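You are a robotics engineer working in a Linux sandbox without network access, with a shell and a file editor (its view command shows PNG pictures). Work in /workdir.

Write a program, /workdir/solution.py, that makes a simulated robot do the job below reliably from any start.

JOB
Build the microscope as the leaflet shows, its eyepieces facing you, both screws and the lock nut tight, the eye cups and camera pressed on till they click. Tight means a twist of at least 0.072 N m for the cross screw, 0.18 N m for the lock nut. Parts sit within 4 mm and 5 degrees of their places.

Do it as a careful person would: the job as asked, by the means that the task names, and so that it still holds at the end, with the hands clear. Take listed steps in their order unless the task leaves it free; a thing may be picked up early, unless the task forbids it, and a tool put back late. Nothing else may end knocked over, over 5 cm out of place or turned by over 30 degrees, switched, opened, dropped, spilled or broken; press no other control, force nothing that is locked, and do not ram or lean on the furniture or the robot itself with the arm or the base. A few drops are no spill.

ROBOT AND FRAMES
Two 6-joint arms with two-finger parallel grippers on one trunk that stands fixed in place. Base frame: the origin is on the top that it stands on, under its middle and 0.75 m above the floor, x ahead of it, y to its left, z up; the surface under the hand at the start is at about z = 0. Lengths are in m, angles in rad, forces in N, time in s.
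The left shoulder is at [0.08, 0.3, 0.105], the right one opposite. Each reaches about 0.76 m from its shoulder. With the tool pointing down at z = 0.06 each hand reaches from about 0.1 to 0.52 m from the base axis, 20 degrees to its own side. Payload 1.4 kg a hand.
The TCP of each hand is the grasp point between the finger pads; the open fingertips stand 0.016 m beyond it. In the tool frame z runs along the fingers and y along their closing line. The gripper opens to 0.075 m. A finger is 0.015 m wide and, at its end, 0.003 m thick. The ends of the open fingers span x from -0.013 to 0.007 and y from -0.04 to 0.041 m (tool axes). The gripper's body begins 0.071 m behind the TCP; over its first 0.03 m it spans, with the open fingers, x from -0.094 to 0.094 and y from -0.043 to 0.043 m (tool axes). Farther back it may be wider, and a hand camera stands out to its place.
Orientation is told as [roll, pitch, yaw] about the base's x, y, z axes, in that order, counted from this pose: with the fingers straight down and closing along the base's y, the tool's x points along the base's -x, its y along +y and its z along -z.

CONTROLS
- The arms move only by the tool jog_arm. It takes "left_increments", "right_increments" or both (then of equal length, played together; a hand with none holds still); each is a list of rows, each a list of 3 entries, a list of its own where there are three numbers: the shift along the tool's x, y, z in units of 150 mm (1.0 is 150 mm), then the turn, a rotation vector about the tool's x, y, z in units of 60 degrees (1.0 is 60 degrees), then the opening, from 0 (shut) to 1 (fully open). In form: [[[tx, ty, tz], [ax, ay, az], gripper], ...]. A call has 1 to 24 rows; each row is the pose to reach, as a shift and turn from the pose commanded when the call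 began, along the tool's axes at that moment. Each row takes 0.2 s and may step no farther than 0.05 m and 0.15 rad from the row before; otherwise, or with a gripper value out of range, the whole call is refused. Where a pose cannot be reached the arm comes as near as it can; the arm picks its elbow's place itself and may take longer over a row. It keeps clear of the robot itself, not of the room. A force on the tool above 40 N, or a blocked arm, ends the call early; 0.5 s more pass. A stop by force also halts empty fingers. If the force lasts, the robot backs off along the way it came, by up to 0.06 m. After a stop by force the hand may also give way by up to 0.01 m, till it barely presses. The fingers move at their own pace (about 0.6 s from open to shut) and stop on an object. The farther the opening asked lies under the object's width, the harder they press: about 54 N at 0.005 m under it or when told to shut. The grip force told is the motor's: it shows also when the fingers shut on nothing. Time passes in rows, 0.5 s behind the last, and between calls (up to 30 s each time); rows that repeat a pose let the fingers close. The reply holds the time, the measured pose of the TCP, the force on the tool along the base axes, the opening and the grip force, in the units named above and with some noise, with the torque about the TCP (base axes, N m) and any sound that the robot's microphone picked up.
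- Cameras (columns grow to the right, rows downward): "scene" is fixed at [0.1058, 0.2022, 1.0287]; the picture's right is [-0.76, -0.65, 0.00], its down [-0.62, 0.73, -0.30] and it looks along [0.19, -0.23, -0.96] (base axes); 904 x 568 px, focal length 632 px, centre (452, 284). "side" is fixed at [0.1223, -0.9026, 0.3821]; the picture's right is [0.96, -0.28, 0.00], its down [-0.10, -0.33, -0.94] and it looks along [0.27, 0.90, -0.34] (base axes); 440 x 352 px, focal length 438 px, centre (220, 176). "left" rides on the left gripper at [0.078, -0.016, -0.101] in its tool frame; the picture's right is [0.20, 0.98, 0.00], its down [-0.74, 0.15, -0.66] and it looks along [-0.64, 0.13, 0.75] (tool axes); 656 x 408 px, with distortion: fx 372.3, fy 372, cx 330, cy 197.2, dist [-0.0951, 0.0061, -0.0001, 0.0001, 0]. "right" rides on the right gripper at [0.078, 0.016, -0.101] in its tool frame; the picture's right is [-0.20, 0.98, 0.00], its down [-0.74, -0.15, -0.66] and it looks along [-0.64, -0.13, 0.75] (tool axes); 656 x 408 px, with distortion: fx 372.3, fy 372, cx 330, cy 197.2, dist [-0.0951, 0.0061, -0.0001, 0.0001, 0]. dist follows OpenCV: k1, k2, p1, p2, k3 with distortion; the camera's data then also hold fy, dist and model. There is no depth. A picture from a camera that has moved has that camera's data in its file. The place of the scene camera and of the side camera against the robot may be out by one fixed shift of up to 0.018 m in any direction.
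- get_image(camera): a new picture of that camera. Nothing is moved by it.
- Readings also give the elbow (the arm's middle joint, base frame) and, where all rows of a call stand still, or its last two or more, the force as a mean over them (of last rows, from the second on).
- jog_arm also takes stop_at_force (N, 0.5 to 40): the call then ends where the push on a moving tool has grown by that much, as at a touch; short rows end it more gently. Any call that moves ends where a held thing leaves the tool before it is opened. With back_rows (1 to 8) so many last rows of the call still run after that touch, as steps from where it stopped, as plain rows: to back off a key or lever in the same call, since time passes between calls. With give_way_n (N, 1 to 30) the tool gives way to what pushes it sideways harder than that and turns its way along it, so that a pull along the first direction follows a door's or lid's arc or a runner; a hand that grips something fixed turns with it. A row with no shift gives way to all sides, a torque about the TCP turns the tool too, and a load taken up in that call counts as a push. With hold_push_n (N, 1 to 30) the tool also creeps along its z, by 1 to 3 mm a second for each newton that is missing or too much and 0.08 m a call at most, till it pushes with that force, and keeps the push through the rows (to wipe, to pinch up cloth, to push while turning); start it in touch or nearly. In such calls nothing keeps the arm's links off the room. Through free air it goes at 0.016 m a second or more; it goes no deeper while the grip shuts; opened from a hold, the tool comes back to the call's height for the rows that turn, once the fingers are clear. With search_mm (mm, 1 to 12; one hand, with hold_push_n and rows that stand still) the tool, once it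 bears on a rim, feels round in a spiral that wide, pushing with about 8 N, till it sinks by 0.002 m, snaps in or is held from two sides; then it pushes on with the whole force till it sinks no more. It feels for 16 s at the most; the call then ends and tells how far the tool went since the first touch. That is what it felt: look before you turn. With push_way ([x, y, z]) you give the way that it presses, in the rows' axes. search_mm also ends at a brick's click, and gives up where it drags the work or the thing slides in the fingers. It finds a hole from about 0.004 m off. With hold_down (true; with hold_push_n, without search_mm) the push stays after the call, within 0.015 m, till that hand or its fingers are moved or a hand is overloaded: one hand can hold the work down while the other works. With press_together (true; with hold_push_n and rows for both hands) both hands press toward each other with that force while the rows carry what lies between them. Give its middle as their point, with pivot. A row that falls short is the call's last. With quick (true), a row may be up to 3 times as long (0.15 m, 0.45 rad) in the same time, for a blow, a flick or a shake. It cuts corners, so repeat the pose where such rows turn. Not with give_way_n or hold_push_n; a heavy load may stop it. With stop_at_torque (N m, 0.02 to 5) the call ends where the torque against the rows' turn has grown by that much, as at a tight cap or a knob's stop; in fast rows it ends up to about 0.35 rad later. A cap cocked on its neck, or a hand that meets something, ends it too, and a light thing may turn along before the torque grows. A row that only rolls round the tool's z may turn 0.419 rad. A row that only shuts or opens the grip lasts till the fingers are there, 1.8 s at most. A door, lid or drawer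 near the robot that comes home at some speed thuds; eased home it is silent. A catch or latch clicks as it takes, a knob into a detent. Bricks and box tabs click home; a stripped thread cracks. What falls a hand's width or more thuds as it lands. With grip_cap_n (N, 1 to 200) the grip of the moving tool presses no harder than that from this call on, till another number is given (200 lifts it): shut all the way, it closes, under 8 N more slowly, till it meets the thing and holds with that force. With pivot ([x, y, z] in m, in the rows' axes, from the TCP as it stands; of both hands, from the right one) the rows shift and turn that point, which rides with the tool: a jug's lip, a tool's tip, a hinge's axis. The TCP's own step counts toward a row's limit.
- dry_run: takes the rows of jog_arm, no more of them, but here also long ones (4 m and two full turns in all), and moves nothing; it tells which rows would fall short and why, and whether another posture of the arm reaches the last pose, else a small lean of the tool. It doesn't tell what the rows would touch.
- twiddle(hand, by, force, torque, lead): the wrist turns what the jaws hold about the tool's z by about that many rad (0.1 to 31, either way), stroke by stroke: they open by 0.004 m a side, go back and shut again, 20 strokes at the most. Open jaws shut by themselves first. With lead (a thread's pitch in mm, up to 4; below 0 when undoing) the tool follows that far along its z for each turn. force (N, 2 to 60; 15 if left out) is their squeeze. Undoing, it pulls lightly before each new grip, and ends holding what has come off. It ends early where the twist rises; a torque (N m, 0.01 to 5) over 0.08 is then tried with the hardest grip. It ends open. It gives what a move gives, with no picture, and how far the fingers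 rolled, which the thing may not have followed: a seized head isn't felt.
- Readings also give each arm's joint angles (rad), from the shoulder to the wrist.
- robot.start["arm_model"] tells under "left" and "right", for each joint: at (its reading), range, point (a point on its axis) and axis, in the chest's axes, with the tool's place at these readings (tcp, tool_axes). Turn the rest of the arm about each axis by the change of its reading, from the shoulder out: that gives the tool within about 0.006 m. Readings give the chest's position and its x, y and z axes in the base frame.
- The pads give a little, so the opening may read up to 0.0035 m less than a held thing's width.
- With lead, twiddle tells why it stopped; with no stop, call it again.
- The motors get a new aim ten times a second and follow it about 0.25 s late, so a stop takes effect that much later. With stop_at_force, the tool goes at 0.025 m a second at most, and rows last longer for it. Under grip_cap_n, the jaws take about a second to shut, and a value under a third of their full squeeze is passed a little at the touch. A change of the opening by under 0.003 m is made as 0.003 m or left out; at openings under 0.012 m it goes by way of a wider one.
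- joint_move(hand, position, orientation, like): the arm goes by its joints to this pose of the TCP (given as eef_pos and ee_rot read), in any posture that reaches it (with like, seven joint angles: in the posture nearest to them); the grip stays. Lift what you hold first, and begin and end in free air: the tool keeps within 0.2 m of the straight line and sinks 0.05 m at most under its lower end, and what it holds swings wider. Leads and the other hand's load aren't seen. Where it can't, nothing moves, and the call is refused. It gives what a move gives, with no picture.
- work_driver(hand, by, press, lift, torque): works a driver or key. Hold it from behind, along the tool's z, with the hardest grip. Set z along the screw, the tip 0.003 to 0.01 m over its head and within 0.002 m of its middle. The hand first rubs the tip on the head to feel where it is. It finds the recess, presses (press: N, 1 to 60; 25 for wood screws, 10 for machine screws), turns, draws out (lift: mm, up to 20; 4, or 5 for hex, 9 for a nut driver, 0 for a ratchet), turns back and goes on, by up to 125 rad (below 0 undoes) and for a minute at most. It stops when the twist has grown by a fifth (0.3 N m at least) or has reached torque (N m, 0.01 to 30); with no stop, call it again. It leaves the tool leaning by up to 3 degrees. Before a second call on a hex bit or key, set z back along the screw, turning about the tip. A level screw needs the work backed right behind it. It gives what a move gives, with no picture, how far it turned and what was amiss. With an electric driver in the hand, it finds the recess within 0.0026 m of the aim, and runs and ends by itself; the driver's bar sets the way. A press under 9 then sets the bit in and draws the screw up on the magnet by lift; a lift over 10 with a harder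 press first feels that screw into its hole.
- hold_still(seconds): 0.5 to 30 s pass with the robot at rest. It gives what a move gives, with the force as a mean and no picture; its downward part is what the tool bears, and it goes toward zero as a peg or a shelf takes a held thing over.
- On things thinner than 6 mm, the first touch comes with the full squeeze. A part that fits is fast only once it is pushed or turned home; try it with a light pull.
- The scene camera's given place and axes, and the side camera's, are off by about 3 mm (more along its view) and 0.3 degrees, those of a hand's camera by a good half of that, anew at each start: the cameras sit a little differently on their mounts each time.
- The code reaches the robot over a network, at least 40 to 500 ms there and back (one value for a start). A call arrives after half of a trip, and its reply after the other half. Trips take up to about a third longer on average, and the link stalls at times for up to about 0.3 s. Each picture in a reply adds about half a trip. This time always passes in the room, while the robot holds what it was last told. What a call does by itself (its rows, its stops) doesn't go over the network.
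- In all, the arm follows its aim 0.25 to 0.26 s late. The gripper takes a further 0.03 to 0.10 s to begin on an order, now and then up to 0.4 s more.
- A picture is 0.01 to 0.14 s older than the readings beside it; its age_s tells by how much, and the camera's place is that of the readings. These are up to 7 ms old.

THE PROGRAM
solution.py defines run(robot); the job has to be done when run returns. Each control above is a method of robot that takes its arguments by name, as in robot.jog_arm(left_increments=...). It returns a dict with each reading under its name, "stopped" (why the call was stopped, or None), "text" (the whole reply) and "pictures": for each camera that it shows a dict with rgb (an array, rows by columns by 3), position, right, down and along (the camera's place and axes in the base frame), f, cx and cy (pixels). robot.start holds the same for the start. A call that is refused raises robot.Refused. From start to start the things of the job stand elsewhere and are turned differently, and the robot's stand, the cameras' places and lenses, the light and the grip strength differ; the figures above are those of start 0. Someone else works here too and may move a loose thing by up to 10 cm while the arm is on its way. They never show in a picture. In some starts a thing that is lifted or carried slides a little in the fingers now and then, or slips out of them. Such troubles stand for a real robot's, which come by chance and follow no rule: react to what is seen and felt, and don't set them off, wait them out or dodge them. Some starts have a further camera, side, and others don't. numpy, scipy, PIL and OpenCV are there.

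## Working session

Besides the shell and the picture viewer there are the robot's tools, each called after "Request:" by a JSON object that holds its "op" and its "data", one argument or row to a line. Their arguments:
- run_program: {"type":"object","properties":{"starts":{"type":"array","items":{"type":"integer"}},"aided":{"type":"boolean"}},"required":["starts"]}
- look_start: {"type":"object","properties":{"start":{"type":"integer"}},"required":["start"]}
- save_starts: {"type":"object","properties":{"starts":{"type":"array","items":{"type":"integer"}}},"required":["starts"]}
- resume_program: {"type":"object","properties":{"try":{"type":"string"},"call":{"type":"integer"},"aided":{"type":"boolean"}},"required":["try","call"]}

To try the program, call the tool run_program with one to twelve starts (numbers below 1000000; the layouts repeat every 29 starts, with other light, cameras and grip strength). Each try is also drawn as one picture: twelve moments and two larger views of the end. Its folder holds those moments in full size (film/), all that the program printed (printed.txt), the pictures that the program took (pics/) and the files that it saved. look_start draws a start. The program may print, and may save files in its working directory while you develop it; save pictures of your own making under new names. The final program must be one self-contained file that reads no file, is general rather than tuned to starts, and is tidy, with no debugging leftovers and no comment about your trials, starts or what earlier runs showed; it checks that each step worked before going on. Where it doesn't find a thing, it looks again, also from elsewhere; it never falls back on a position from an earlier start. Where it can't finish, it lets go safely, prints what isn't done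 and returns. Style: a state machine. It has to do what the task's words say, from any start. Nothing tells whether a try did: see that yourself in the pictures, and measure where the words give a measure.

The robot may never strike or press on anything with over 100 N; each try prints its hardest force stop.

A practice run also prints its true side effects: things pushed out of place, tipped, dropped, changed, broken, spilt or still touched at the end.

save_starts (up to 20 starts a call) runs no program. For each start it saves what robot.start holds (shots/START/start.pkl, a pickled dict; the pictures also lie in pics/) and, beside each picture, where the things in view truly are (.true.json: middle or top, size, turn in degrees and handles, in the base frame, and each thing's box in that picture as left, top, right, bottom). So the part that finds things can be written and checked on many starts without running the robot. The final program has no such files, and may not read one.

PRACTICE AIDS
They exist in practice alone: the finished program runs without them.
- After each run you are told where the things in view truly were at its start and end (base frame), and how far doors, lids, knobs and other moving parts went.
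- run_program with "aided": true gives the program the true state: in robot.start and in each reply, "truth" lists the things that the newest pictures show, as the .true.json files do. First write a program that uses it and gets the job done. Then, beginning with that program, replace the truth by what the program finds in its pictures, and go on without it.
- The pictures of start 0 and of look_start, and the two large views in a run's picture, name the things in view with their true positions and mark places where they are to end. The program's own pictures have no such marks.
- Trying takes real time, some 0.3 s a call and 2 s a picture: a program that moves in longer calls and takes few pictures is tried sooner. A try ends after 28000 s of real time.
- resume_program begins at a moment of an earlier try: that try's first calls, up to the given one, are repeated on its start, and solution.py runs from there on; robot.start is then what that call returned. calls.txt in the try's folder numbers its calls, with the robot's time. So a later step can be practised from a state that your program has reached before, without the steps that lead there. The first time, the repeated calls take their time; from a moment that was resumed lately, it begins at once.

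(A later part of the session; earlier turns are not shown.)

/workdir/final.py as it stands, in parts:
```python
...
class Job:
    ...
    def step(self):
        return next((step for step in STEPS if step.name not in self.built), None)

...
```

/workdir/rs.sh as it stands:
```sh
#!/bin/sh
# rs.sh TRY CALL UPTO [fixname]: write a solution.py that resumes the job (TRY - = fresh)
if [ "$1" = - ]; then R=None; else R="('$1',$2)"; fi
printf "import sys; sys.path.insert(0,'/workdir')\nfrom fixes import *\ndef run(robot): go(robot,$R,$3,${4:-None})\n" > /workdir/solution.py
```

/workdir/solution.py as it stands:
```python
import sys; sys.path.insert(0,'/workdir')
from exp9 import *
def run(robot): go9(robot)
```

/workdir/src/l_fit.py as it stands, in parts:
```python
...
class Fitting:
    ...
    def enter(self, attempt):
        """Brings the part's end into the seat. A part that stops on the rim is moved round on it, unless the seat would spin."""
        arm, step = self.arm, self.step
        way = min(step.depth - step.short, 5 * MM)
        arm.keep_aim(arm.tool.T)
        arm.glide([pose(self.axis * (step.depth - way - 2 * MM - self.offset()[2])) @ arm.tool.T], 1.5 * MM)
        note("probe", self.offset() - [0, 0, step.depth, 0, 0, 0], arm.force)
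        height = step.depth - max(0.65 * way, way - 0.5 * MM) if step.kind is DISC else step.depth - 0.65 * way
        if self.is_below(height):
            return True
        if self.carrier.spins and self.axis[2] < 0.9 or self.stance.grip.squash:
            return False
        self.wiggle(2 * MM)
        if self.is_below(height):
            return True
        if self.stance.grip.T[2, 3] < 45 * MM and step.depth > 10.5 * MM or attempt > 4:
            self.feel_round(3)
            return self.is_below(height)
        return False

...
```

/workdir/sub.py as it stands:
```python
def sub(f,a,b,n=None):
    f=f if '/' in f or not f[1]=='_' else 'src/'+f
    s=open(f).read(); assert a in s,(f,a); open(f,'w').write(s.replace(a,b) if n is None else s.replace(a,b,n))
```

```bash
cd /workdir; cat src/c_parts.py src/m_turn.py
```

```text
from b_shape import *
# ---------------------------------------------------------------------------------------------
# The kit. Each part stands on its z = 0; its front is toward -y.

UP = np.array([0.0, 0, 1])
DOWN = np.diag([-1.0, 1, -1, 1])
LEANS = (0, 10, 20, 27, 33, 39, 45, 51, 57, 64, 72)


class Grip:
    """The tool's pose in a part's frame, and the width between the pads. They shut on a soft part only by squash."""

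    def __init__(self, T, width, cost, lean, spot, squash):
        self.T, self.width, self.cost, self.lean, self.spot, self.squash = T, width, cost, lean, spot, squash

    def shifted(self, T):
        grip = copy.copy(self)
        grip.T = T
        return grip


def pinch(point, headings, width, cost=0.0, spots=((-1, 6),), leans=LEANS, frame=np.eye(4), squash=0.0):
    """Grips that close on a point of a part. A heading is the way the fingers lean; they close across it.

    A spot is the place (x, z) on the pads, in the tool frame, that meets the point."""
    return [Grip(frame @ mm(*point) @ rz(heading * DEG) @ ry(-lean * DEG) @ DOWN @ rz(flip) @ mm(-x, 0, -z),
                 width * MM, cost + 0.01 * z, lean, np.array([x, 0, z]) * MM, squash * MM)
            for heading in headings for lean in leans for flip in (0, math.pi) for x, z in spots]


class Kind:
    """A kind of thing: its shape, how many turns leave it alike (0: all), its mass and its grips.

    gap is how near the fingers may come to other things when they take it."""

    def __init__(self, name, solids, folds, mass=0.0, grips=(), step=1.5, rests=(np.eye(4),), gap=0.8, blur=0.35):
        self.name, self.shape, self.folds, self.mass, self.gap = name, Shape(solids, step, blur), folds, mass, gap * MM
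        self.grips, self.rests, self.colour = list(grips), rests, solids[0].colour
        self.colours = [2 * solid.colour + side for solid in solids[:2] for side in (0, 1)]
        self.turns = [rz(2 * math.pi * k / (folds or 24)) for k in range(folds or 24)]
        self.skin = np.vstack([solid.skin(6 * self.shape.step) for solid in solids])
        self.sizes = np.array([0.12 if self.colour in (STEEL, PINE) else 0.55, 2.0]) * self.shape.radius


def dots(z, d, x, y=0):
    """A pair of dark holes in a face."""
    return [Solid(BLACK, (z - 1, z + 0.05), d=d, at=(s * x, y), weight=3, ends=(1,)) for s in (1, -1)]


def sleeve(colour, height):
    return Solid(colour, (0, height), box=(36, 32), hole=(24.5, 20.5), bevel=0.6)


SIDES, ENDS, ROUND = (90, -90), (0, 180), range(0, 360, 30)
TIPS = ((0, 12), (4, 12.5), (-3, 12.5))
CORNERS_OF_PADS = ((0, 13), (4, 13.5), (-3, 13.5))
LYING = mm(0, 0, 2.5) @ ry(83.5 * DEG)
OCULAR = mm(0, -43.5, 52) @ rx(45 * DEG)

BASE = Kind("base", [
    Solid(WHITE, (2.7, 18), box=(160, 200), corner=10.5, bevel=1.1),
    Solid(WHITE, (18, 21), d=69.5, bore=60.4, at=(0, -30), weight=0.5),
    Solid(WHITE, (18, 21), box=(91, 47), hole=(84.4, 40.3), at=(0, 60), weight=0.5), *dots(18, 4.2, 32, 60),
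    *(Solid(GREY, (18, 28.8), d=5, at=(x, -6), bevel=1) for x in (46, -46))], 1, 1.0, step=2.5)
DISC = Kind("stage disc", [Solid(BLACK, (0, 7), d=60, bevel=0.5), Solid(BLACK, (3.1, 6.5), d=60.1, ends=(-1,))], 0, 0.03,
            pinch((0, 0, 5.5), [0], 60, spots=((0, 13.7), (4, 14), (-3, 14))))
CLIP = Kind("stage clip", [
    Solid(STEEL, (0, 17), d=12, bevel=0.4), Solid(BLACK, (16, 17.05), d=4.8, weight=2, ends=(1,)),
    Solid(STEEL, (7.4, 8.2), box=(29, 8.1), at=(19.5, 0), ends=(1,))], 1, 0.01,
    pinch((0, 0, 11), ENDS, 12, spots=((0, 9),)) + pinch((0, 0, 14), ROUND, 12, 0.3, TIPS[:1]), step=1)
COLUMN = Kind("column", [
    Solid(STEEL, (0, 8), box=(84, 40), bevel=0.3, ends=(1,)), Solid(STEEL, (8, 165.5), box=(24, 20), bevel=0.4),
    Solid(STEEL, (165.5, 178.6), d=7.5, bevel=0.8), *dots(8, 5.2, 32)], 2, 0.4,
    [g for z, cost in ((150, 1.2), (115, 0.9), (80, 0.2), (50, 0))
     for g in pinch((0, 0, z), [0], 20, cost) + pinch((0, 0, z), [90], 24, cost)], step=2)
SCREW = Kind("screw", [Solid(STEEL, (0, 15), d=5, bevel=0.6), Solid(STEEL, (15, 18.9), d=8.6, bevel=0.9)], 0, 0.004,
             pinch((0, 0, 16.7), [0], 8.6, spots=CORNERS_OF_PADS, leans=LEANS + (83.5, 95, 105, 115, 125, 135))
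             + pinch((9.4, 0, 3.2), [90], 19, 2.0, ((0, 13.8), (5, 14.2), (-4, 14.2)), frame=inv(LYING)),
             step=0.8, rests=[LYING], gap=-0.3, blur=0.9)
LONG = Kind("long spacer", [sleeve(BLACK, 70)], 2, 0.06,
            [g for ahead in (0, -8) for g in pinch((ahead, 0, 60), [0], 32) + pinch((0, ahead, 60), [90], 36)])
LAMP = Kind("ring lamp", [
    sleeve(GREY, 20), Solid(GREY, (0, 13.5), box=(22, 32), at=(0, -31.5), bevel=0.5),
    Solid(GREY, (0, 16), d=90, bore=56, at=(0, -90), bevel=0.5),
    Solid(YELLOW, (15, 16.1), d=78, bore=68, at=(0, -90), weight=0.6)], 1, 0.15,
    [g for y in (-4, -10) for g in pinch((0, y, 13), SIDES, 36, spots=((0, 9),), leans=LEANS + (16, 24))]
    + [g for x in (36.5, -36.5) for g in pinch((x, -90, 10), SIDES, 17, 1.0, ((0, 10),))]
    + pinch((0, -126.5, 10), ENDS, 17, 1.5, ((0, 10),)), step=2)
SHORT = Kind("short spacer", [sleeve(RED, 20)], 2, 0.02,
             [g for ahead in (0, -8) for point, heading, width in (((ahead, 0, 13), 0, 32), ((0, ahead, 13), 90, 36))
              for g in pinch(point, [heading], width, spots=((-1, 9),))])
FOCUS = Kind("focus arm", [
    sleeve(WHITE, 50), Solid(WHITE, (0, 46), box=(38, 39), at=(0, -36.7), bevel=3),
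    Solid(WHITE, (0, 15.8), d=64, bore=51, at=(0, -90), bevel=0.5),
    *(Solid(BLACK, (18.8, 33), d=32.4, frame=mm(0, -36.8, 24.3) @ ry(a * DEG), bevel=1) for a in SIDES)], 1, 0.25,
    pinch((0, -37, 27), SIDES, 66, spots=((-1, 4),)) + pinch((0, -2, 38), SIDES, 36, 0.2))
NUT = Kind("lock nut", [Solid(BLACK, (0, 17), d=32.3, bevel=1)], 0, 0.02, pinch((0, 0, 9), [0], 32, spots=((0, 11),)))
BARREL = Kind("zoom barrel", [
    Solid(BLACK, (0, 43.7), d=49.3, bevel=1), Solid(WHITE, (43.7, 56), d=58.3, bevel=0.5),
    Solid(BLACK, (56, 74.2), d=58.6, bevel=0.3), Solid(WHITE, (74.2, 91.5), d=58.3, bevel=2),
    Solid(STEEL, (91.5, 101.8), d=35.8, bevel=1), Solid(LENS, (101, 101.9), d=23.7, ends=(1,))], 0, 0.3,
    pinch((0, 0, 78), [0], 58))
HEAD = Kind("binocular head", [
    Solid(WHITE, (0, 37.8), box=(56.5, 52.5), at=(0, 6.5), bevel=2), Solid(STEEL, (37.8, 47.7), d=20, at=(0, 14.5), bevel=1),
    Solid(WHITE, (-48, -28), box=(92, 27), frame=OCULAR, bevel=2), Solid(WHITE, (0, 18), box=(56.4, 20), at=(0, -23.5), bevel=1),
    *(Solid(BLACK, (-28, 0), d=28.2, bore=23.6, at=(x, 0), frame=OCULAR, bevel=0.3) for x in (31, -31))], 1, 0.25,
    pinch((0, 18, 27), SIDES, 56) + pinch((0, 14.5, 43.5), ROUND, 20, 0.5, TIPS[:1])
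    + [g for x in (31, -31) for g in pinch((x, 0, -14), ROUND, 28.2, 2.5, leans=(0, 20, 39, 57, 75, 90), frame=OCULAR)])
EYEPIECE = Kind("eyepiece", [
    Solid(STEEL, (0, 20), d=23, bevel=0.6), Solid(BLACK, (20, 44.3), d=27.6, bevel=1.2),
    Solid(YELLOW, (25.2, 27.8), d=27.9, weight=0.5), Solid(LENS, (43, 44.5), d=18, ends=(1,))], 0, 0.03,
    pinch((0, 0, 34), [0], 27.6))
CUP = Kind("eye cup", [Solid(BLUE, (0, 16), d=34, bore=27.7, bevel=1), Solid(BLUE, (10, 12), d=28.6, bore=19.6)], 0, 0.01,
           pinch((0, 0, 9), [0], 34, spots=((0, 10),), squash=2.7), blur=0.6)
TUBE = Kind("camera tube", [Solid(STEEL, (0, 33.7), d=30, bevel=1), Solid(BLACK, (33.7, 41), d=21.6, bevel=1)], 0, 0.04,
            pinch((0, 0, 23), [0], 30))
CAMERA = Kind("camera", [
    Solid(BLUE, (8, 44.5), box=(40.6, 40.6), bevel=2), Solid(BLACK, (0, 8), d=30, bevel=0.5),
    Solid(BLACK, (43, 44.6), box=(15.8, 5.7), weight=2, ends=(1,))], 2, 0.05, pinch((0, 0, 30), (0, 90), 40))

BLOCK = Kind("wooden block", [Solid(PINE, (0, 11.3), box=(64, 24), bevel=0.4), *dots(11.3, 4.9, 18)], 2)
LEAFLET = Kind("leaflet", [Solid(PAPER, (0, 297), box=(2, 420), frame=ry(30 * DEG)),
                           Solid(PAPER, (0, 1.5), box=(150, 420), at=(80, 0), weight=0)], 1, step=6)
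STAND = Shape([Solid(BLACK, (0, 40), d=120), Solid(BLACK, (0, 900), d=50)], 50)
TRUNK = Shape([Solid(BLACK, (100, 1100), d=240, at=(-100, 0))], 50)
ARM_FOOT = Shape([Solid(BLACK, (0, 22), box=(80, 204)), Solid(BLACK, (0, 150), d=110)], 50)
FOOT_ZONE = Shape([Solid(BLACK, (0, 58), box=(96, 204)), Solid(BLACK, (0, 126), d=148), Solid(BLACK, (0, 160), d=110)], 50)


class Thread:
    """A thread's travel and pitch, the twist that shows it is tight, the squeeze, and the fingertips' height on its head."""

    def __init__(self, travel, pitch, twist, squeeze, over):
        self.travel, self.pitch, self.twist, self.squeeze, self.over = travel * MM, pitch * MM, twist, squeeze, over * MM


class Step:
    """A part's place on another one, how deep it goes into or over it, and how far short the hand may let go.

    A part that spins is free to turn in its seat."""

    def __init__(self, name, kind, carrier, seat, depth, short=0.0, thread=None, clicks=False, spins=False):
        self.name, self.kind, self.carrier, self.seat = name, kind, carrier, seat
        self.depth, self.short, self.thread, self.clicks, self.spins = depth * MM, short * MM, thread, clicks, spins
        self.highest = thread.travel + 4 * MM if thread else 3.5 * MM if clicks else 2.2 * MM
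        self.play = spread(0.25 * MM, np.array([0.3, 0.3, 4 if spins else 0.7 if kind.folds else 0.1]))

    def offset(self, thing):
        """How far a thing on the carrier is off its place."""
        return min((twist(inv(self.seat @ turn) @ thing.local) for turn in self.kind.turns), key=lambda x: abs(x[5]))

    def place(self, thing, carrier):
        """Takes a part to lie about as it does when it is let go in its seat."""
        A = adjoint(pose(thing.shape.centre))
        doubt = A @ spread(1.5 * MM, np.array([2, 2, 3 if self.kind.folds else 0.1])) @ A.T
        thing.reset(carrier, self.seat @ shift(0, 0, self.thread.travel if self.thread else 0), doubt)
        thing.known, thing.play = True, self.play

    def is_home(self, thing):
        offset = self.offset(thing)
        return offset[2] < self.highest and norm(offset[:2]) < 3 * MM and norm(offset[3:5]) < (12 if self.thread else 4) * DEG

    def seat_in_belief(self, thing):
        """Takes a part to sit as it should. One that spins keeps the heading that was seen."""
        heading, doubt = 0.0, self.play.copy()
        if self.spins:
            heading, doubt[5, 5] = self.offset(thing)[5], thing.doubt(thing.parent)[5, 5]
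        thing.reset(thing.parent, self.seat @ rz(heading), doubt)


SWING = math.atan2(24, 46)
STEPS = [
    Step("stage disc", DISC, "base", mm(0, -30, 18), 3, short=1.5),
    Step("left clip", CLIP, "base", mm(-46, -6, 18) @ rz(-SWING), 11, spins=True),
    Step("right clip", CLIP, "base", mm(46, -6, 18) @ rz(math.pi + SWING), 11, spins=True),
    Step("column", COLUMN, "base", mm(0, 60, 18), 3),
    Step("left screw", SCREW, "base", mm(-32, 60, 11), 15, 7.5, Thread(5, 0.8, 0.08, 55, -1.6)),
    Step("right screw", SCREW, "base", mm(32, 60, 11), 15, 7.5, Thread(5, 0.8, 0.08, 55, -1.6)),
    Step("long spacer", LONG, "column", mm(0, 0, 8), 157.5),
    Step("ring lamp", LAMP, "column", mm(0, 0, 78), 87.5),
    Step("short spacer", SHORT, "column", mm(0, 0, 98), 67.5),
    Step("focus arm", FOCUS, "column", mm(0, 0, 118), 47.5),
    Step("lock nut", NUT, "column", mm(0, 0, 168), 10.6, 9, Thread(9, 1.25, 0.2, 25, 4)),
    Step("zoom barrel", BARREL, "focus arm", mm(0, -90, -28), 44),
    Step("binocular head", HEAD, "zoom barrel", mm(0, 0, 91.7), 10, spins=True),
    Step("left eyepiece", EYEPIECE, "binocular head", OCULAR @ mm(-31, 0, -20), 20),
    Step("right eyepiece", EYEPIECE, "binocular head", OCULAR @ mm(31, 0, -20), 20),
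    Step("left eye cup", CUP, "binocular head", OCULAR @ mm(-31, 0, 16), 8, clicks=True),
    Step("right eye cup", CUP, "binocular head", OCULAR @ mm(31, 0, 16), 8, clicks=True),
    Step("camera tube", TUBE, "binocular head", mm(0, 14.5, 37.8), 10),
    Step("camera", CAMERA, "binocular head", mm(0, 14.5, 71.5), 7.5, clicks=True, spins=True),
]
from l_fit import *
# ---------------------------------------------------------------------------------------------
# Running a screw or a nut down. The tool can't stand upright over either, so the leaning hand
# pinches the head and swings round the thread's axis, stroke by stroke. Its pads are the clutch.


class Swing:
    """A way to hold a head, and the angles round its axis between which the hand is free to go."""

    def __init__(self, hand, lean, flip):
        self.hand, self.lean, self.flip, self.first, self.last = hand, lean, flip, 0.0, 0.0

    @property
    def middle(self):
        return (self.first + self.last) / 2

    @property
    def size(self):
        return self.first - self.last

    def shortened(self, size):
        swing, half = copy.copy(self), min(size, self.size) / 2
        swing.first, swing.last = self.middle + half, self.middle - half
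        return swing


class Turning:
    def __init__(self, hands, step, carrier, thing):
        self.hands, self.step, self.carrier, self.thing = hands, step, carrier, thing
        self.head, self.thread = step.kind.shape.solids[-1], step.thread
        self.opening = 2 * self.head.outer[0] + 6 * MM
        self.arm = None

    def goal(self, swing, angle, height):
        """The tool's pose, with the fingers' lowest corner on the axis, for a head that stands so high."""
        corner = self.head.T[2, 3] - self.head.height + max(height, 0) + self.thread.over
        return (self.carrier.T @ self.step.seat @ rz(angle) @ shift(0, 0, corner)
                @ ry(-swing.lean) @ DOWN @ rz(swing.flip) @ mm(6 if swing.flip else -7, 0, -16))

    def plan(self, ignored=()):
        """The swing that is longest, and easy on the joints."""
        planner, angles, options = Planner(self.hands.world, self.thing, ignored), np.arange(360, 0, -4) * DEG, []

        def free(swing, angle):
            poses = [self.goal(swing, angle, height) for height in (2 * MM, self.thread.travel + 8 * MM)]
            return (all(planner.strain(swing.hand, T) < math.inf for T in poses)
                    and planner.crowding(swing.hand, poses, self.opening + 7 * MM) < math.inf)

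        for swing in [Swing(hand, lean * DEG, flip) for hand in HANDS for lean in (*LEANS[1:-1], 15, 54) for flip in (0, math.pi)]:
            marks = [free(swing, angle) for angle in angles] * 2
            count, k = max(((marks[k:k + 30] + [False]).index(False), k) for k in range(len(angles)))
            swing.first, swing.last = angles[k], angles[k] - (count - 1) * 4 * DEG
            options.append((count * (1 if swing.hand == "right" else 0.7) - 3 * swing.lean, swing))
        return max(options, key=lambda option: option[0])[1]

    def clearing(self):
        """An errand that takes a part away, if the swing is short and would be clearly longer for it."""
        world = self.hands.world
        loose, now = world.movable(), self.plan()
        swing = now if now.size > 22 * DEG else self.plan(loose)
        note("swing", now.size / DEG, swing.size / DEG)
        if swing.size - now.size < 10 * DEG:
            return None
        tool = world.tools[swing.hand]
        balls = np.vstack([tool.balls(tool.rough_joints(self.goal(swing, angle, 2 * MM)), self.opening + 7 * MM)
                           for angle in np.linspace(swing.first, swing.last, 8)])
        return removal(world, [thing for thing in loose if thing is not self.thing and touches(thing, balls, BODY_GAP)], balls)

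    def approach(self, swing, height):
        """Brings the open fingers to the head, at the start of the swing."""
        arm, middle = self.arm, swing.middle
        arm.travel(arm.joints_for(self.goal(swing, middle, height + HOVER)), self.opening)
        for level, tolerance in ((height + 9 * MM, 1 * MM), (max(height, 4 * MM), 0.6 * MM)):
            self.hands.look(arm.hand, self.thing)
            arm.glide([self.goal(swing, middle, level)], 3 * MM)
            arm.settle(self.goal(swing, middle, level), tolerance, FINGERTIP)
        arm.glide([self.goal(swing, angle, height) for angle in np.linspace(middle, swing.first, 6)], 0.012)

    def rows(self, swing, height, push=0.0):
        angles = np.linspace(swing.first, swing.last, int(swing.size / 0.135) + 2)
        return [self.arm.command(shift(0, 0, -push * (angle < swing.first)) @ self.goal(swing, angle, height)) for angle in angles]

    def holds_head(self):
        return abs(self.arm.tool.width - 2 * self.head.outer[0]) < 2.5 * MM

    def stroke(self, swing, height, push):
        """Pinches the head, swings ahead, lets go and swings back. Tells whether it "turned", "stopped" or "missed"."""
        arm, rows, lead = self.arm, self.rows(swing, height, push), self.arm.lead
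        arm.grip(0, self.thread.squeeze, rows[1:], stop_at_torque=self.thread.twist)
        stopped, held = arm.reply["stopped"], self.holds_head()
        note("  stroke", height * 1e3, arm.tool.width, arm.force, np.array(arm.reply[arm.hand + "_wrist_torque"]), twist(inv(self.goal(swing, swing.last, height)) @ arm.tool.T))
        reached = min(range(len(rows)), key=lambda k: norm(rows[k] - arm.aim))
        arm.grip(self.opening, then=rows[max(reached - 1, 0)::-1])
        error = apply(self.goal(swing, swing.first, height), FINGERTIP) - apply(arm.tool.T, FINGERTIP)
        arm.lead = np.clip(lead + np.r_[0.3 * error[:2], np.zeros(4)], -0.02, 0.02)
        if not held or norm(error) > 4 * MM or stopped and "torque" not in stopped:
            note("  missed", held, error * 1e3, stopped)
            return "missed"
        return "stopped" if stopped else "turned"

    def leave(self, swing, height):
        self.thing.reset(self.carrier, self.step.seat @ shift(0, 0, max(height, 0)), spread(np.array([0.1, 0.1, 1.5]) * MM, 0.1))
        self.arm.glide([self.goal(swing, swing.first, height + 7 * MM), self.goal(swing, swing.middle, height + HOVER)], 6 * MM)

    def run_down(self, swing, height):
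        """Turns till two strokes running meet the twist or one misses. Gives the head's height and whether it was the twist."""
        each, results = 1.1 * swing.size / (2 * math.pi) * self.thread.pitch, []
        self.approach(swing, height)
        while "missed" not in results and results[-2:] != ["stopped"] * 2 and len(results) < 40:
            results.append(self.stroke(swing, height, 1.5 * MM * (height > self.thread.travel - 3 * each)))
            height = max(height - each * (results[-1] == "turned"), 0.0)
        self.leave(swing, height)
        return height, results[-2:] == ["stopped"] * 2

    def pull_tight(self, swing):
        """Lets the pads slip on the head in two short strokes, and tells whether they had hold of it."""
        arm, held = self.arm, []
        swing = swing.shortened(24 * DEG)
        self.approach(swing, 0.0)
        rows, lead = self.rows(swing, 0.0), arm.lead
        for _ in range(2):
            arm.grip(0, self.thread.squeeze)
            held.append(self.holds_head() and arm.play(rows[1:]))
            note("  firm", held[-1], arm.tool.width, arm.force, np.array(arm.reply[arm.hand + "_wrist_torque"]), twist(inv(self.goal(swing, swing.last, 0)) @ arm.tool.T))
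            arm.grip(self.opening, then=rows[-2::-1] if held[-1] else rows[:1])
        arm.lead = lead
        self.leave(swing, 0.0)
        return any(held)

    def run(self, again):
        """Runs the head down till it meets the twist and is seen to be down, then pulls it tight."""
        swing = self.plan()
        if swing.size < 10 * DEG:
            raise Stuck("no hand has room to turn the %s" % self.step.name)
        self.arm = self.hands.use(swing.hand)
        height = float(np.clip(self.step.offset(self.thing)[2], 0, self.thread.travel)) if again else self.thread.travel
        for _ in range(10):
            height, met = self.run_down(swing, height)
            if met:
                self.hands.examine(self.thing, self.step, 1)
                height = float(np.clip(self.step.offset(self.thing)[2], 0, self.thread.travel))
                if height < 1.8 * MM and self.pull_tight(swing):
                    return
        raise Trouble("the %s does not get tight" % self.step.name)
```

```bash
cd /workdir; python3 - <<E
from sub import sub
sub('l_fit.py',"        height = step.depth - max(0.65 * way, way - 0.5 * MM) if step.kind is DISC else step.depth - 0.65 * way\n","        height = step.depth - 0.65 * way\n")
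E
cat t49.py; python3 t49.py 55 56 57 | head -30; cat fixes.py | head -40
```

```text
import re,glob,sys,collections
S=collections.defaultdict(list)
for f in sorted(sum((glob.glob(f'runs/{int(r):03d}_start*/log.txt') for r in sys.argv[1].split(',')),[])):
    tag=f[6:8]+'_'+f.split('start')[1].split('/')[0]; last=None
    for l in open(f):
        p=l.split()
        if len(p)>2 and p[1]=='result': last=l
        m=re.search(r'checkpoint (.*) next=(accept|turn|press)',l)
        if m and last:
            v=[float(x) for x in re.findall(r'-?[\d.]+',last.split('[')[1])]
            S[m[1]].append('%s:%.1f/%.1f/%.1f'%(tag[3:],(v[0]**2+v[1]**2)**.5,v[2],(v[3]**2+v[4]**2)**.5)); last=None
for k,v in S.items(): print(k,' '.join(v))
stage disc 1:6.4/1.4/3.3 2:4.7/2.1/2.9 3:1.6/1.5/1.6 4:4.8/2.1/2.6
left clip 1:0.3/0.2/0.3 2:0.2/0.1/0.4 3:0.2/0.7/1.2 4:0.1/-0.0/0.4
right clip 1:0.2/-0.0/0.6 2:0.7/1.3/0.3 3:0.2/-0.1/1.0 4:0.1/0.7/0.9
column 1:0.3/-0.3/0.1 2:0.1/-0.4/0.1 3:0.4/1.1/0.1 4:0.1/-0.1/0.0
left screw 1:0.3/3.9/0.2 2:0.1/4.9/0.2 2:0.0/0.0/0.0 2:0.0/-0.1/0.0 2:0.0/-0.3/0.0 2:0.0/-0.2/0.0 2:0.0/0.0/0.0 2:0.0/-0.3/0.0 2:0.0/-0.1/0.0 2:0.0/0.0/0.0 2:0.0/-0.0/0.0 2:0.0/0.0/0.0 2:0.0/-0.2/0.0 3:0.2/4.6/0.1 4:0.1/4.8/0.0 4:0.0/0.0/0.0 4:0.0/-0.0/0.0 4:0.0/-0.2/0.0 4:0.0/-0.0/0.0
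right screw 4:0.2/5.6/0.2
from dev import *
def old(x,rob):
    H,built,st=x; J=Job.__new__(Job); J.hands,J.world,J.built,J.troubles,J.errands=H,H.world,built,0,0
    built['column'].reset(H.world.base,STEPS[3].seat.copy(),loosely(COLUMN.shape,.1*MM,.05))
    J.errand=Errand.__new__(Errand); J.errand.thing=st; J.state=J.turn
    st.reset(H.world.base,STEPS[4].seat@mm(0,0,5),loosely(SCREW.shape,.2*MM,.05))
    return J
def again(J,rob):
    J.state,J.troubles,J.errands,J.robot=J.plan,0,0,rob; J.__dict__.setdefault('tries',collections.Counter()); J.__dict__.setdefault('undone',[])
def head1(J,rob):
    again(J,rob); w=J.world
    h=next(t for t in w.things if t.kind is HEAD); h.local=h.local@mm(0,-6.5,0)
    J.built['zoom barrel'].local=STEPS[11].seat.copy()
def truthlog(rob):
    l0=Hands.look
    def look(H,*a,**k):
        v=l0(H,*a,**k); s=[f"{t['name']} {t['centre']} {t['yaw']} {t['tilt']}" for t in rob.truth or [] if any(x in t['name'] for x in('cup','camera','head')) and t['centre'][2]>0.2]
        if s: note('   T',s)
        return v
    Hands.look=look
def head2(J,rob):
    head1(J,rob); truthlog(rob)
def cam1(J,rob):
    again(J,rob); truthlog(rob); J.tries.clear(); J.state=J.press
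```

```bash
cd /workdir; python3 t49.py 56,57 | head -3; ./rs.sh - 0 4
```

```text
stage disc 1:0.9/-0.1/1.5 2:0.7/-0.4/0.2 23:1.1/0.2/1.2 3:1.9/1.7/1.9 4:0.9/0.1/0.6 7:2.4/0.3/1.5
left clip 1:0.2/0.1/0.4 2:0.3/0.1/0.5 23:0.4/0.5/0.6 3:0.1/0.2/1.0 4:0.3/-0.1/0.2 7:0.2/0.1/0.6
right clip 1:0.3/-0.2/0.6 2:0.5/1.2/0.6 23:0.4/-0.9/1.1 3:0.5/0.0/1.3 4:0.6/1.0/0.3 7:0.3/-0.1/1.2
```

Request:
{"op": "run_program", "data": {
  "starts": [6,8,9,10,11,12,13,14],
  "aided": true
}}

```text
start 6: the program ran to its end; ended at 397 s after 223 calls; force stops 1, the hardest at 40 N; side effects: none; picture: runs/059_start6/film.png
truly, at the start (base frame, m): microscope base middle [0.379, -0.07, 0.015], turned -86.0 degrees; stage disc middle [0.221, 0.035, 0.004], turned -7.0 degrees; stage clip middle [0.19, -0.134, 0.009], turned 15.0 degrees; stage clip middle [0.275, -0.287, 0.009], turned -27.0 degrees; upright column middle [0.476, 0.104, 0.089], turned -91.0 degrees; long spacer middle [0.605, 0.171, 0.035], turned 175.0 degrees; ring lamp middle [0.392, 0.11, 0.01], turned 180.0 degrees; short spacer middle [0.464, 0.326, 0.01], turned 93.0 degrees; focus arm middle [0.286, 0.23, 0.025], turned -170.0 degrees; zoom barrel middle [0.48, -0.221, 0.051], turned -94.0 degrees; binocular head middle [0.466, -0.345, 0.031], turned -90.0 degrees; eyepiece middle [0.353, -0.348, 0.022], turned -5.0 degrees; eyepiece middle [0.218, -0.079, 0.022], turned 99.0 degrees; camera tube middle [0.57, -0.381, 0.021], turned 155.0 degrees; cross screw middle [0.357, -0.203, 0.004], turned 30.0 degrees; cross screw middle [0.362, -0.255, 0.004], turned -76.0 degrees
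truly, at the end (base frame, m): microscope base middle [0.379, -0.07, 0.015], turned -86.0 degrees; stage disc middle [0.348, -0.072, 0.022], turned -45.0 degrees; stage clip middle [0.364, -0.037, 0.027], turned -114.0 degrees; stage clip middle [0.368, -0.104, 0.027], turned 122.0 degrees; upright column middle [0.439, -0.066, 0.107], turned -86.0 degrees; long spacer middle [0.605, 0.171, 0.035], turned 175.0 degrees; ring lamp middle [0.392, 0.11, 0.01], turned 180.0 degrees; short spacer middle [0.464, 0.326, 0.01], turned 93.0 degrees; focus arm middle [0.286, 0.23, 0.025], turned -170.0 degrees; zoom barrel middle [0.48, -0.221, 0.051], turned -94.0 degrees; binocular head middle [0.466, -0.345, 0.031], turned -90.0 degrees; eyepiece middle [0.353, -0.348, 0.022], turned -5.0 degrees; eyepiece middle [0.218, -0.079, 0.022], turned 99.0 degrees; camera tube middle [0.57, -0.381, 0.021], turned 155.0 degrees; cross screw middle [0.357, -0.203, 0.004], turned 30.0 degrees; cross screw middle [0.362, -0.255, 0.004], turned -76.0 degrees

start 8: the program ran to its end; ended at 306 s after 200 calls; force stops 0; side effects: none; picture: runs/059_start8/film.png
truly, at the start (base frame, m): microscope base middle [0.348, -0.067, 0.015], turned -90.0 degrees; stage disc middle [0.148, 0.076, 0.004], turned -178.0 degrees; stage clip middle [0.211, -0.023, 0.009], turned -64.0 degrees; stage clip middle [0.269, 0.065, 0.009], turned -94.0 degrees; upright column middle [0.485, 0.076, 0.089], turned -85.0 degrees; long spacer middle [0.451, 0.273, 0.035], turned 26.0 degrees; ring lamp middle [0.392, 0.11, 0.01], turned 180.0 degrees; short spacer middle [0.482, 0.216, 0.01], turned -178.0 degrees; focus arm middle [0.307, 0.188, 0.025], turned 180.0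 degrees; zoom barrel middle [0.439, -0.245, 0.051], turned -95.0 degrees; binocular head middle [0.467, -0.352, 0.031], turned -90.0 degrees; eyepiece middle [0.631, -0.353, 0.022], turned -108.0 degrees; eyepiece middle [0.283, -0.276, 0.022], turned -53.0 degrees; camera tube middle [0.165, -0.354, 0.021], turned -74.0 degrees; cross screw middle [0.146, 0.01, 0.004], turned -8.0 degrees; cross screw middle [0.138, -0.141, 0.004], turned -71.0 degrees
truly, at the end (base frame, m): microscope base middle [0.348, -0.067, 0.015], turned -90.0 degrees; stage clip middle [0.336, -0.033, 0.027], turned -118.0 degrees; stage clip middle [0.336, -0.101, 0.027], turned 118.0 degrees; upright column middle [0.409, -0.066, 0.107], turned -90.0 degrees; long spacer middle [0.451, 0.273, 0.035], turned 26.0 degrees; ring lamp middle [0.392, 0.11, 0.01], turned 180.0 degrees; short spacer middle [0.482, 0.216, 0.01], turned -178.0 degrees; focus arm middle [0.307, 0.188, 0.025], turned 180.0 degrees; zoom barrel middle [0.439, -0.245, 0.051], turned -95.0 degrees; binocular head middle [0.467, -0.352, 0.031], turned -90.0 degrees; eyepiece middle [0.631, -0.353, 0.022], turned -108.0 degrees; eyepiece middle [0.283, -0.276, 0.022], turned -53.0 degrees; camera tube middle [0.165, -0.354, 0.021], turned -74.0 degrees; cross screw middle [0.138, -0.141, 0.004], turned -71.0 degrees; lock nut middle [0.393, 0.241, 0.009], turned 170.0 degrees; eye cup middle [0.58, -0.366, 0.008], turned 178.0 degrees

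start 9: the program ran to its end; ended at 581 s after 310 calls; force stops 0; side effects: none; picture: runs/059_start9/film.png
truly, at the start (base frame, m): microscope base middle [0.314, -0.09, 0.015], turned -92.0 degrees; stage disc middle [0.121, -0.059, 0.004], turned 124.0 degrees; stage clip middle [0.011, -0.2, 0.009], turned -94.0 degrees; stage clip middle [0.354, -0.218, 0.009], turned 117.0 degrees; upright column middle [0.544, 0.269, 0.089], turned 177.0 degrees; long spacer middle [0.475, 0.174, 0.035], turned 71.0 degrees; ring lamp middle [0.349, 0.152, 0.01], turned -166.0 degrees; short spacer middle [0.359, 0.277, 0.01], turned 104.0 degrees; focus arm middle [0.209, 0.214, 0.025], turned -163.0 degrees; zoom barrel middle [0.418, -0.255, 0.051], turned -95.0 degrees; binocular head middle [0.545, -0.384, 0.031], turned 171.0 degrees; eyepiece middle [0.157, -0.368, 0.022], turned 18.0 degrees; eyepiece middle [0.384, -0.322, 0.022], turned -122.0 degrees; camera tube middle [0.154, -0.155, 0.021], turned -28.0 degrees; cross screw middle [0.209, -0.349, 0.004], turned -177.0 degrees; cross screw middle [0.042, -0.104, 0.004], turned -72.0 degrees
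truly, at the end (base frame, m): microscope base middle [0.314, -0.09, 0.015], turned -92.0 degrees; stage disc middle [0.283, -0.088, 0.022], turned -175.0 degrees; stage clip middle [0.011, -0.2, 0.009], turned -94.0 degrees; stage clip middle [0.303, -0.056, 0.027], turned -119.0 degrees; upright column middle [0.544, 0.269, 0.089], turned 177.0 degrees; long spacer middle [0.475, 0.174, 0.035], turned 71.0 degrees; ring lamp middle [0.349, 0.152, 0.01], turned -166.0 degrees; short spacer middle [0.359, 0.277, 0.01], turned 104.0 degrees; focus arm middle [0.209, 0.214, 0.025], turned -163.0 degrees; zoom barrel middle [0.418, -0.255, 0.051], turned -95.0 degrees; binocular head middle [0.545, -0.384, 0.031], turned 171.0 degrees; eyepiece middle [0.157, -0.368, 0.022], turned 18.0 degrees; eyepiece middle [0.384, -0.322, 0.022], turned -122.0 degrees; camera tube middle [0.154, -0.155, 0.021], turned -28.0 degrees; cross screw middle [0.209, -0.349, 0.004], turned -177.0 degrees; cross screw middle [0.042, -0.104, 0.004], turned -72.0 degrees
Stopped because there is no way to get at the right clip.
Not done: the right clip, the column, the left screw, the right screw, the long spacer, the ring lamp, the short spacer, the focus arm, the lock nut, the zoom barrel, the binocular head, the left eyepiece, the right eyepiece, the left eye cup, the right eye cup, the camera tube, the camera.

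start 10: the program ran to its end; ended at 375 s after 204 calls; force stops 0; side effects: none; picture: runs/059_start10/film.png
truly, at the start (base frame, m): microscope base middle [0.379, -0.302, 0.015], turned -102.0 degrees; stage disc middle [0.274, -0.125, 0.004], turned -115.0 degrees; stage clip middle [0.258, -0.022, 0.009], turned -4.0 degrees; stage clip middle [0.312, -0.009, 0.009], turned 49.0 degrees; upright column middle [0.492, -0.101, 0.089], turned 89.0 degrees; long spacer middle [0.461, 0.135, 0.035], turned -85.0 degrees; ring lamp middle [0.399, -0.079, 0.01], turned -177.0 degrees; short spacer middle [0.621, -0.029, 0.01], turned -143.0 degrees; focus arm middle [0.146, -0.076, 0.025], turned -171.0 degrees; zoom barrel middle [0.465, -0.477, 0.051], turned 140.0 degrees; binocular head middle [0.551, -0.605, 0.031], turned -117.0 degrees; eyepiece middle [0.23, -0.322, 0.022], turned 8.0 degrees; eyepiece middle [0.388, -0.498, 0.022], turned 157.0 degrees; camera tube middle [0.137, -0.372, 0.021], turned -89.0 degrees; cross screw middle [0.187, -0.369, 0.004], turned -124.0 degrees; cross screw middle [0.335, -0.563, 0.004], turned -13.0 degrees
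truly, at the end (base frame, m): microscope base middle [0.379, -0.302, 0.015], turned -102.0 degrees; stage disc middle [0.349, -0.296, 0.022], turned -143.0 degrees; stage clip middle [0.374, -0.267, 0.027], turned -130.0 degrees; stage clip middle [0.36, -0.333, 0.027], turned 106.0 degrees; upright column middle [0.438, -0.314, 0.107], turned 79.0 degrees; long spacer middle [0.461, 0.135, 0.035], turned -85.0 degrees; ring lamp middle [0.399, -0.079, 0.01], turned -177.0 degrees; short spacer middle [0.621, -0.029, 0.01], turned -143.0 degrees; focus arm middle [0.146, -0.076, 0.025], turned -171.0 degrees; zoom barrel middle [0.465, -0.477, 0.051], turned 140.0 degrees; binocular head middle [0.551, -0.605, 0.031], turned -117.0 degrees; eyepiece middle [0.23, -0.322, 0.022], turned 8.0 degrees; eyepiece middle [0.388, -0.498, 0.022], turned 157.0 degrees; camera tube middle [0.137, -0.372, 0.021], turned -89.0 degrees; cross screw middle [0.187, -0.369, 0.004], turned -124.0 degrees; cross screw middle [0.335, -0.563, 0.004], turned -13.0 degrees

start 11: the program ran to its end; ended at 353 s after 225 calls; force stops 0; side effects: none; picture: runs/059_start11/film.png
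truly, at the start (base frame, m): microscope base middle [0.366, -0.37, 0.015], turned -91.0 degrees; stage disc middle [0.192, -0.194, 0.004], turned 3.0 degrees; stage clip middle [0.415, -0.616, 0.009], turned -93.0 degrees; stage clip middle [0.274, -0.487, 0.009], turned -107.0 degrees; upright column middle [0.588, -0.064, 0.089], turned 53.0 degrees; long spacer middle [0.391, -0.068, 0.035], turned 8.0 degrees; ring lamp middle [0.438, -0.186, 0.01], turned -173.0 degrees; short spacer middle [0.493, -0.031, 0.01], turned -118.0 degrees; focus arm middle [0.29, -0.101, 0.025], turned -175.0 degrees; zoom barrel middle [0.392, -0.536, 0.051], turned 16.0 degrees; binocular head middle [0.55, -0.69, 0.031], turned -36.0 degrees; eyepiece middle [0.156, -0.639, 0.022], turned 72.0 degrees; eyepiece middle [0.372, -0.611, 0.022], turned -16.0 degrees; camera tube middle [0.298, -0.672, 0.021], turned 78.0 degrees; cross screw middle [0.295, -0.566, 0.004], turned 152.0 degrees; cross screw middle [0.496, -0.541, 0.004], turned -27.0 degrees
truly, at the end (base frame, m): microscope base middle [0.366, -0.37, 0.015], turned -91.0 degrees; stage disc middle [0.337, -0.37, 0.022], turned -27.0 degrees; stage clip middle [0.354, -0.403, 0.027], turned 116.0 degrees; stage clip middle [0.354, -0.336, 0.027], turned -117.0 degrees; upright column middle [0.426, -0.371, 0.107], turned -91.0 degrees; long spacer middle [0.391, -0.068, 0.035], turned 8.0 degrees; ring lamp middle [0.438, -0.186, 0.01], turned -173.0 degrees; short spacer middle [0.493, -0.031, 0.01], turned -118.0 degrees; focus arm middle [0.29, -0.101, 0.025], turned -175.0 degrees; zoom barrel middle [0.237, -0.613, 0.051], turned -10.0 degrees; binocular head middle [0.55, -0.69, 0.031], turned -36.0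 degrees; eyepiece middle [0.156, -0.639, 0.022], turned 72.0 degrees; eyepiece middle [0.372, -0.611, 0.022], turned -16.0 degrees; camera tube middle [0.298, -0.672, 0.021], turned 78.0 degrees; cross screw middle [0.295, -0.566, 0.004], turned 152.0 degrees; lock nut middle [0.103, -0.095, 0.009], turned -146.0 degrees

start 12: the program ran to its end; ended at 327 s after 191 calls; force stops 0; side effects: none; picture: runs/059_start12/film.png
truly, at the start (base frame, m): microscope base middle [0.345, -0.391, 0.015], turned -99.0 degrees; stage disc middle [0.106, -0.448, 0.004], turned -25.0 degrees; stage clip middle [0.38, -0.553, 0.009], turned -147.0 degrees; stage clip middle [0.128, -0.177, 0.009], turned 116.0 degrees; upright column middle [0.551, -0.082, 0.089], turned 99.0 degrees; long spacer middle [0.574, 0.018, 0.035], turned -173.0 degrees; ring lamp middle [0.401, -0.177, 0.01], turned -173.0 degrees; short spacer middle [0.222, -0.057, 0.01], turned 115.0 degrees; focus arm middle [0.298, -0.099, 0.025], turned 178.0 degrees; zoom barrel middle [0.477, -0.53, 0.051], turned -90.0 degrees; binocular head middle [0.463, -0.642, 0.031], turned -91.0 degrees; eyepiece middle [0.162, -0.523, 0.022], turned 102.0 degrees; eyepiece middle [0.128, -0.645, 0.022], turned 101.0 degrees; camera tube middle [0.199, -0.684, 0.021], turned -73.0 degrees; cross screw middle [0.325, -0.527, 0.004], turned -146.0 degrees; lock nut middle [0.492, -0.171, 0.009], turned 169.0 degrees
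truly, at the end (base frame, m): microscope base middle [0.345, -0.391, 0.015], turned -99.0 degrees; stage disc middle [0.316, -0.386, 0.022], turned 55.0 degrees; stage clip middle [0.338, -0.356, 0.027], turned -126.0 degrees; stage clip middle [0.328, -0.422, 0.027], turned 107.0 degrees; upright column middle [0.404, -0.4, 0.107], turned -99.0 degrees; long spacer middle [0.574, 0.018, 0.035], turned -173.0 degrees; ring lamp middle [0.401, -0.177, 0.01], turned -173.0 degrees; short spacer middle [0.222, -0.057, 0.01], turned 115.0 degrees; focus arm middle [0.298, -0.099, 0.025], turned 178.0 degrees; zoom barrel middle [0.477, -0.53, 0.051], turned -90.0 degrees; binocular head middle [0.463, -0.642, 0.031], turned -91.0 degrees; eyepiece middle [0.162, -0.523, 0.022], turned 102.0 degrees; eyepiece middle [0.128, -0.645, 0.022], turned 101.0 degrees; camera tube middle [0.199, -0.684, 0.021], turned -73.0 degrees; cross screw middle [0.325, -0.527, 0.004], turned -146.0 degrees; cross screw middle [0.28, -0.246, 0.004], turned -53.0 degrees

start 13: the program ran to its end; ended at 278 s after 188 calls; force stops 0; side effects: none; picture: runs/059_start13/film.png
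truly, at the start (base frame, m): microscope base middle [0.358, -0.201, 0.015], turned -93.0 degrees; stage disc middle [0.14, -0.161, 0.004], turned 52.0 degrees; stage clip middle [0.263, 0.142, 0.009], turned 92.0 degrees; stage clip middle [0.218, -0.386, 0.009], turned -160.0 degrees; upright column middle [0.48, -0.001, 0.089], turned -98.0 degrees; long spacer middle [0.325, 0.14, 0.035], turned -141.0 degrees; ring lamp middle [0.385, 0.008, 0.01], turned -176.0 degrees; short spacer middle [0.463, 0.157, 0.01], turned 118.0 degrees; focus arm middle [0.244, -0.042, 0.025], turned 110.0 degrees; zoom barrel middle [0.573, -0.48, 0.051], turned 155.0 degrees; binocular head middle [0.464, -0.44, 0.031], turned -95.0 degrees; eyepiece middle [0.331, -0.342, 0.022], turned 54.0 degrees; eyepiece middle [0.288, -0.456, 0.022], turned -165.0 degrees; camera tube middle [0.218, -0.194, 0.021], turned -62.0 degrees; cross screw middle [0.386, -0.329, 0.004], turned -11.0 degrees; cross screw middle [0.495, -0.168, 0.004], turned 84.0 degrees
truly, at the end (base frame, m): microscope base middle [0.358, -0.201, 0.015], turned -93.0 degrees; stage disc middle [0.328, -0.2, 0.022], turned 49.0 degrees; stage clip middle [0.344, -0.234, 0.027], turned 115.0 degrees; stage clip middle [0.347, -0.167, 0.027], turned -121.0 degrees; upright column middle [0.418, -0.205, 0.107], turned -93.0 degrees; long spacer middle [0.325, 0.14, 0.035], turned -141.0 degrees; ring lamp middle [0.385, 0.008, 0.01], turned -176.0 degrees; short spacer middle [0.463, 0.157, 0.01], turned 118.0 degrees; focus arm middle [0.244, -0.042, 0.025], turned 110.0 degrees; zoom barrel middle [0.573, -0.48, 0.051], turned 155.0 degrees; binocular head middle [0.464, -0.44, 0.031], turned -95.0 degrees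; eyepiece middle [0.331, -0.342, 0.022], turned 54.0 degrees; eyepiece middle [0.288, -0.456, 0.022], turned -165.0 degrees; camera tube middle [0.218, -0.194, 0.021], turned -62.0 degrees; cross screw middle [0.386, -0.329, 0.004], turned -11.0 degrees; cross screw middle [0.495, -0.168, 0.004], turned 84.0 degrees

start 14: the program ran to its end; ended at 398 s after 227 calls; force stops 0; side effects: none; picture: runs/059_start14/film.png
truly, at the start (base frame, m): microscope base middle [0.316, -0.081, 0.015], turned -89.0 degrees; stage disc middle [0.082, 0.15, 0.004], turned -56.0 degrees; stage clip middle [0.122, -0.151, 0.009], turned 87.0 degrees; stage clip middle [0.132, -0.353, 0.009], turned -29.0 degrees; upright column middle [0.431, 0.103, 0.089], turned 73.0 degrees; long spacer middle [0.416, 0.205, 0.035], turned 126.0 degrees; ring lamp middle [0.316, 0.102, 0.01], turned 180.0 degrees; short spacer middle [0.345, 0.257, 0.01], turned 152.0 degrees; focus arm middle [0.206, 0.202, 0.025], turned 14.0 degrees; zoom barrel middle [0.427, -0.225, 0.051], turned -107.0 degrees; binocular head middle [0.505, -0.373, 0.031], turned 28.0 degrees; eyepiece middle [0.182, -0.085, 0.022], turned 2.0 degrees; eyepiece middle [0.388, -0.345, 0.022], turned -117.0 degrees; camera tube middle [0.247, -0.315, 0.021], turned 122.0 degrees; cross screw middle [0.242, 0.03, 0.004], turned 166.0 degrees; cross screw middle [0.171, 0.033, 0.004], turned -92.0 degrees
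truly, at the end (base frame, m): microscope base middle [0.316, -0.081, 0.015], turned -89.0 degrees; stage disc middle [0.287, -0.082, 0.022], turned -83.0 degrees; stage clip middle [0.303, -0.048, 0.027], turned -116.0 degrees; stage clip middle [0.132, -0.353, 0.009], turned -29.0 degrees; upright column middle [0.431, 0.103, 0.089], turned 73.0 degrees; long spacer middle [0.416, 0.205, 0.035], turned 126.0 degrees; ring lamp middle [0.316, 0.102, 0.01], turned 180.0 degrees; short spacer middle [0.345, 0.257, 0.01], turned 152.0 degrees; focus arm middle [0.206, 0.202, 0.025], turned 14.0 degrees; zoom barrel middle [0.427, -0.225, 0.051], turned -107.0 degrees; binocular head middle [0.505, -0.373, 0.031], turned 28.0 degrees; eyepiece middle [0.182, -0.085, 0.022], turned 2.0 degrees; eyepiece middle [0.388, -0.345, 0.022], turned -117.0 degrees; camera tube middle [0.247, -0.315, 0.021], turned 122.0 degrees; cross screw middle [0.242, 0.03, 0.004], turned 166.0 degrees; cross screw middle [0.171, 0.033, 0.004], turned -92.0 degrees
Stopped because there is no way to get at the right clip.
Not done: the right clip, the column, the left screw, the right screw, the long spacer, the ring lamp, the short spacer, the focus arm, the lock nut, the zoom barrel, the binocular head, the left eyepiece, the right eyepiece, the left eye cup, the right eye cup, the camera tube, the camera.
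```

```bash
cd /workdir; for s in 6 8 9 10 11 12 13 14; do echo "== $s"; grep -E "TROUBLE|heard|Traceback|force|wiggled" runs/059_start$s/log.txt | cut -c1-200; done; python3 t46.py 59 | cut -c1-400; python3 t49.py 59
```

```text
== 6
37 TROUBLE the stage disc is not in its place
51 TROUBLE the stage disc is not in its place
78    ! stopped in row 1 (right hand): the force on the tool passed its limit at 40 N (the readings are from after the stop); the commanded pose is now the measured one
78 TROUBLE the stage disc is not in its place
== 8
== 9
50 wiggled
72 wiggled
91 wiggled
102 wiggled
128 wiggled
149 wiggled
167 wiggled
180 TROUBLE the stage disc is not home
256 TROUBLE there is no way to get at the right clip
282 TROUBLE there is no way to get at the right clip
308 TROUBLE there is no way to get at the right clip
== 10
== 11
== 12
== 13
== 14
47 wiggled
65 wiggled
77 wiggled
91 wiggled
105 wiggled
177 TROUBLE there is no way to get at the right clip
202 TROUBLE there is no way to get at the right clip
226 TROUBLE there is no way to get at the right clip
stage disc
   59_10 | s0.3/-2.1 s1.0/-2.2  ;  59_11 | s1.0/-2.8 s1.0/-2.8  ;  59_12 | s0.6/-2.4 s0.6/-2.4  ;  59_13 | s0.2/-2.8 s0.4/-2.7  ;  59_14 | s0.6/0.2 s2.7/0.0 | s2.0/0.5 s4.9/0.4 | s2.8/0.5 s5.7/0.3 | s0.4/0.5 s1.9/0.3 | s0.9/0.4 s2.6/0.5 | s1.7/-1.1 s2.0/-1.0  ;  59_6 | s0.1/-1.8 !in its place  ;  59_8 | s1.4/-1.6 s0.9/-2.2  ;  59_9 | s0.2/-0.7 s1.1/-0.2 | s0.9/-0.3 s1.4/-0.1 | s0.6/-0.7 s0.3/-0.6 
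stage clip
   59_10 | s0.2/-5.6 s0.1/-10.9  ;  59_10 | s0.1/-6.6 s0.3/-11.4  ;  59_11 | s0.4/-6.1 s0.5/-11.0  ;  59_11 | s0.5/-5.4 s0.2/-11.5  ;  59_12 | s0.7/-6.9 s0.9/-10.2  ;  59_12 | s0.4/-6.1 s0.3/-11.3  ;  59_13 | s0.4/-5.5 s0.6/-11.0  ;  59_13 | s0.3/-5.5 s0.3/-11.3  ;  59_14 | s0.6/-6.3 s0.1/-9.5 !the right clip  ;  59_6 | s0.2/-6.0 s0.1/-10.3  ;  59_6 | s0.2/-5.0 s0.2/-10.8  ;  59_8 | s0.3/-6.2 s0.2
column
   59_10 | s0.4/-3.4 s0.4/-3.3  ;  59_11 | s0.2/-2.7 s0.2/-1.8  ;  59_12 | s0.1/-3.0 s0.1/-3.0  ;  59_13 | s0.3/-3.2 s0.3/-3.6  ;  59_6 | s0.2/-3.5 s0.3/-3.7  ;  59_8 | s0.3/-3.1 s0.2/-3.1
stage disc 10:1.7/0.4/0.4 11:1.1/1.0/2.7 12:1.6/1.2/2.2 13:1.9/0.5/0.4 14:2.8/1.3/3.2 6:0.9/-0.4/0.6 8:0.8/-0.0/0.7 9:0.6/-0.0/0.7
left clip 10:0.2/0.4/0.8 11:0.0/0.3/0.5 12:0.2/0.1/0.7 13:0.4/-0.3/0.2 14:0.3/0.0/1.1 6:0.1/0.1/0.4 8:0.5/-0.2/1.3 9:0.1/-0.3/0.2
right clip 10:0.6/0.9/0.1 11:0.2/-0.5/0.7 12:0.4/0.5/1.1 13:0.3/0.4/0.2 6:0.4/0.7/0.3 8:0.2/0.6/0.6
column 10:0.3/-0.1/0.1 11:0.0/0.7/0.2 12:0.2/0.1/0.1 13:0.3/-0.5/0.3 6:0.2/-0.5/0.2 8:0.4/0.1/0.1
```

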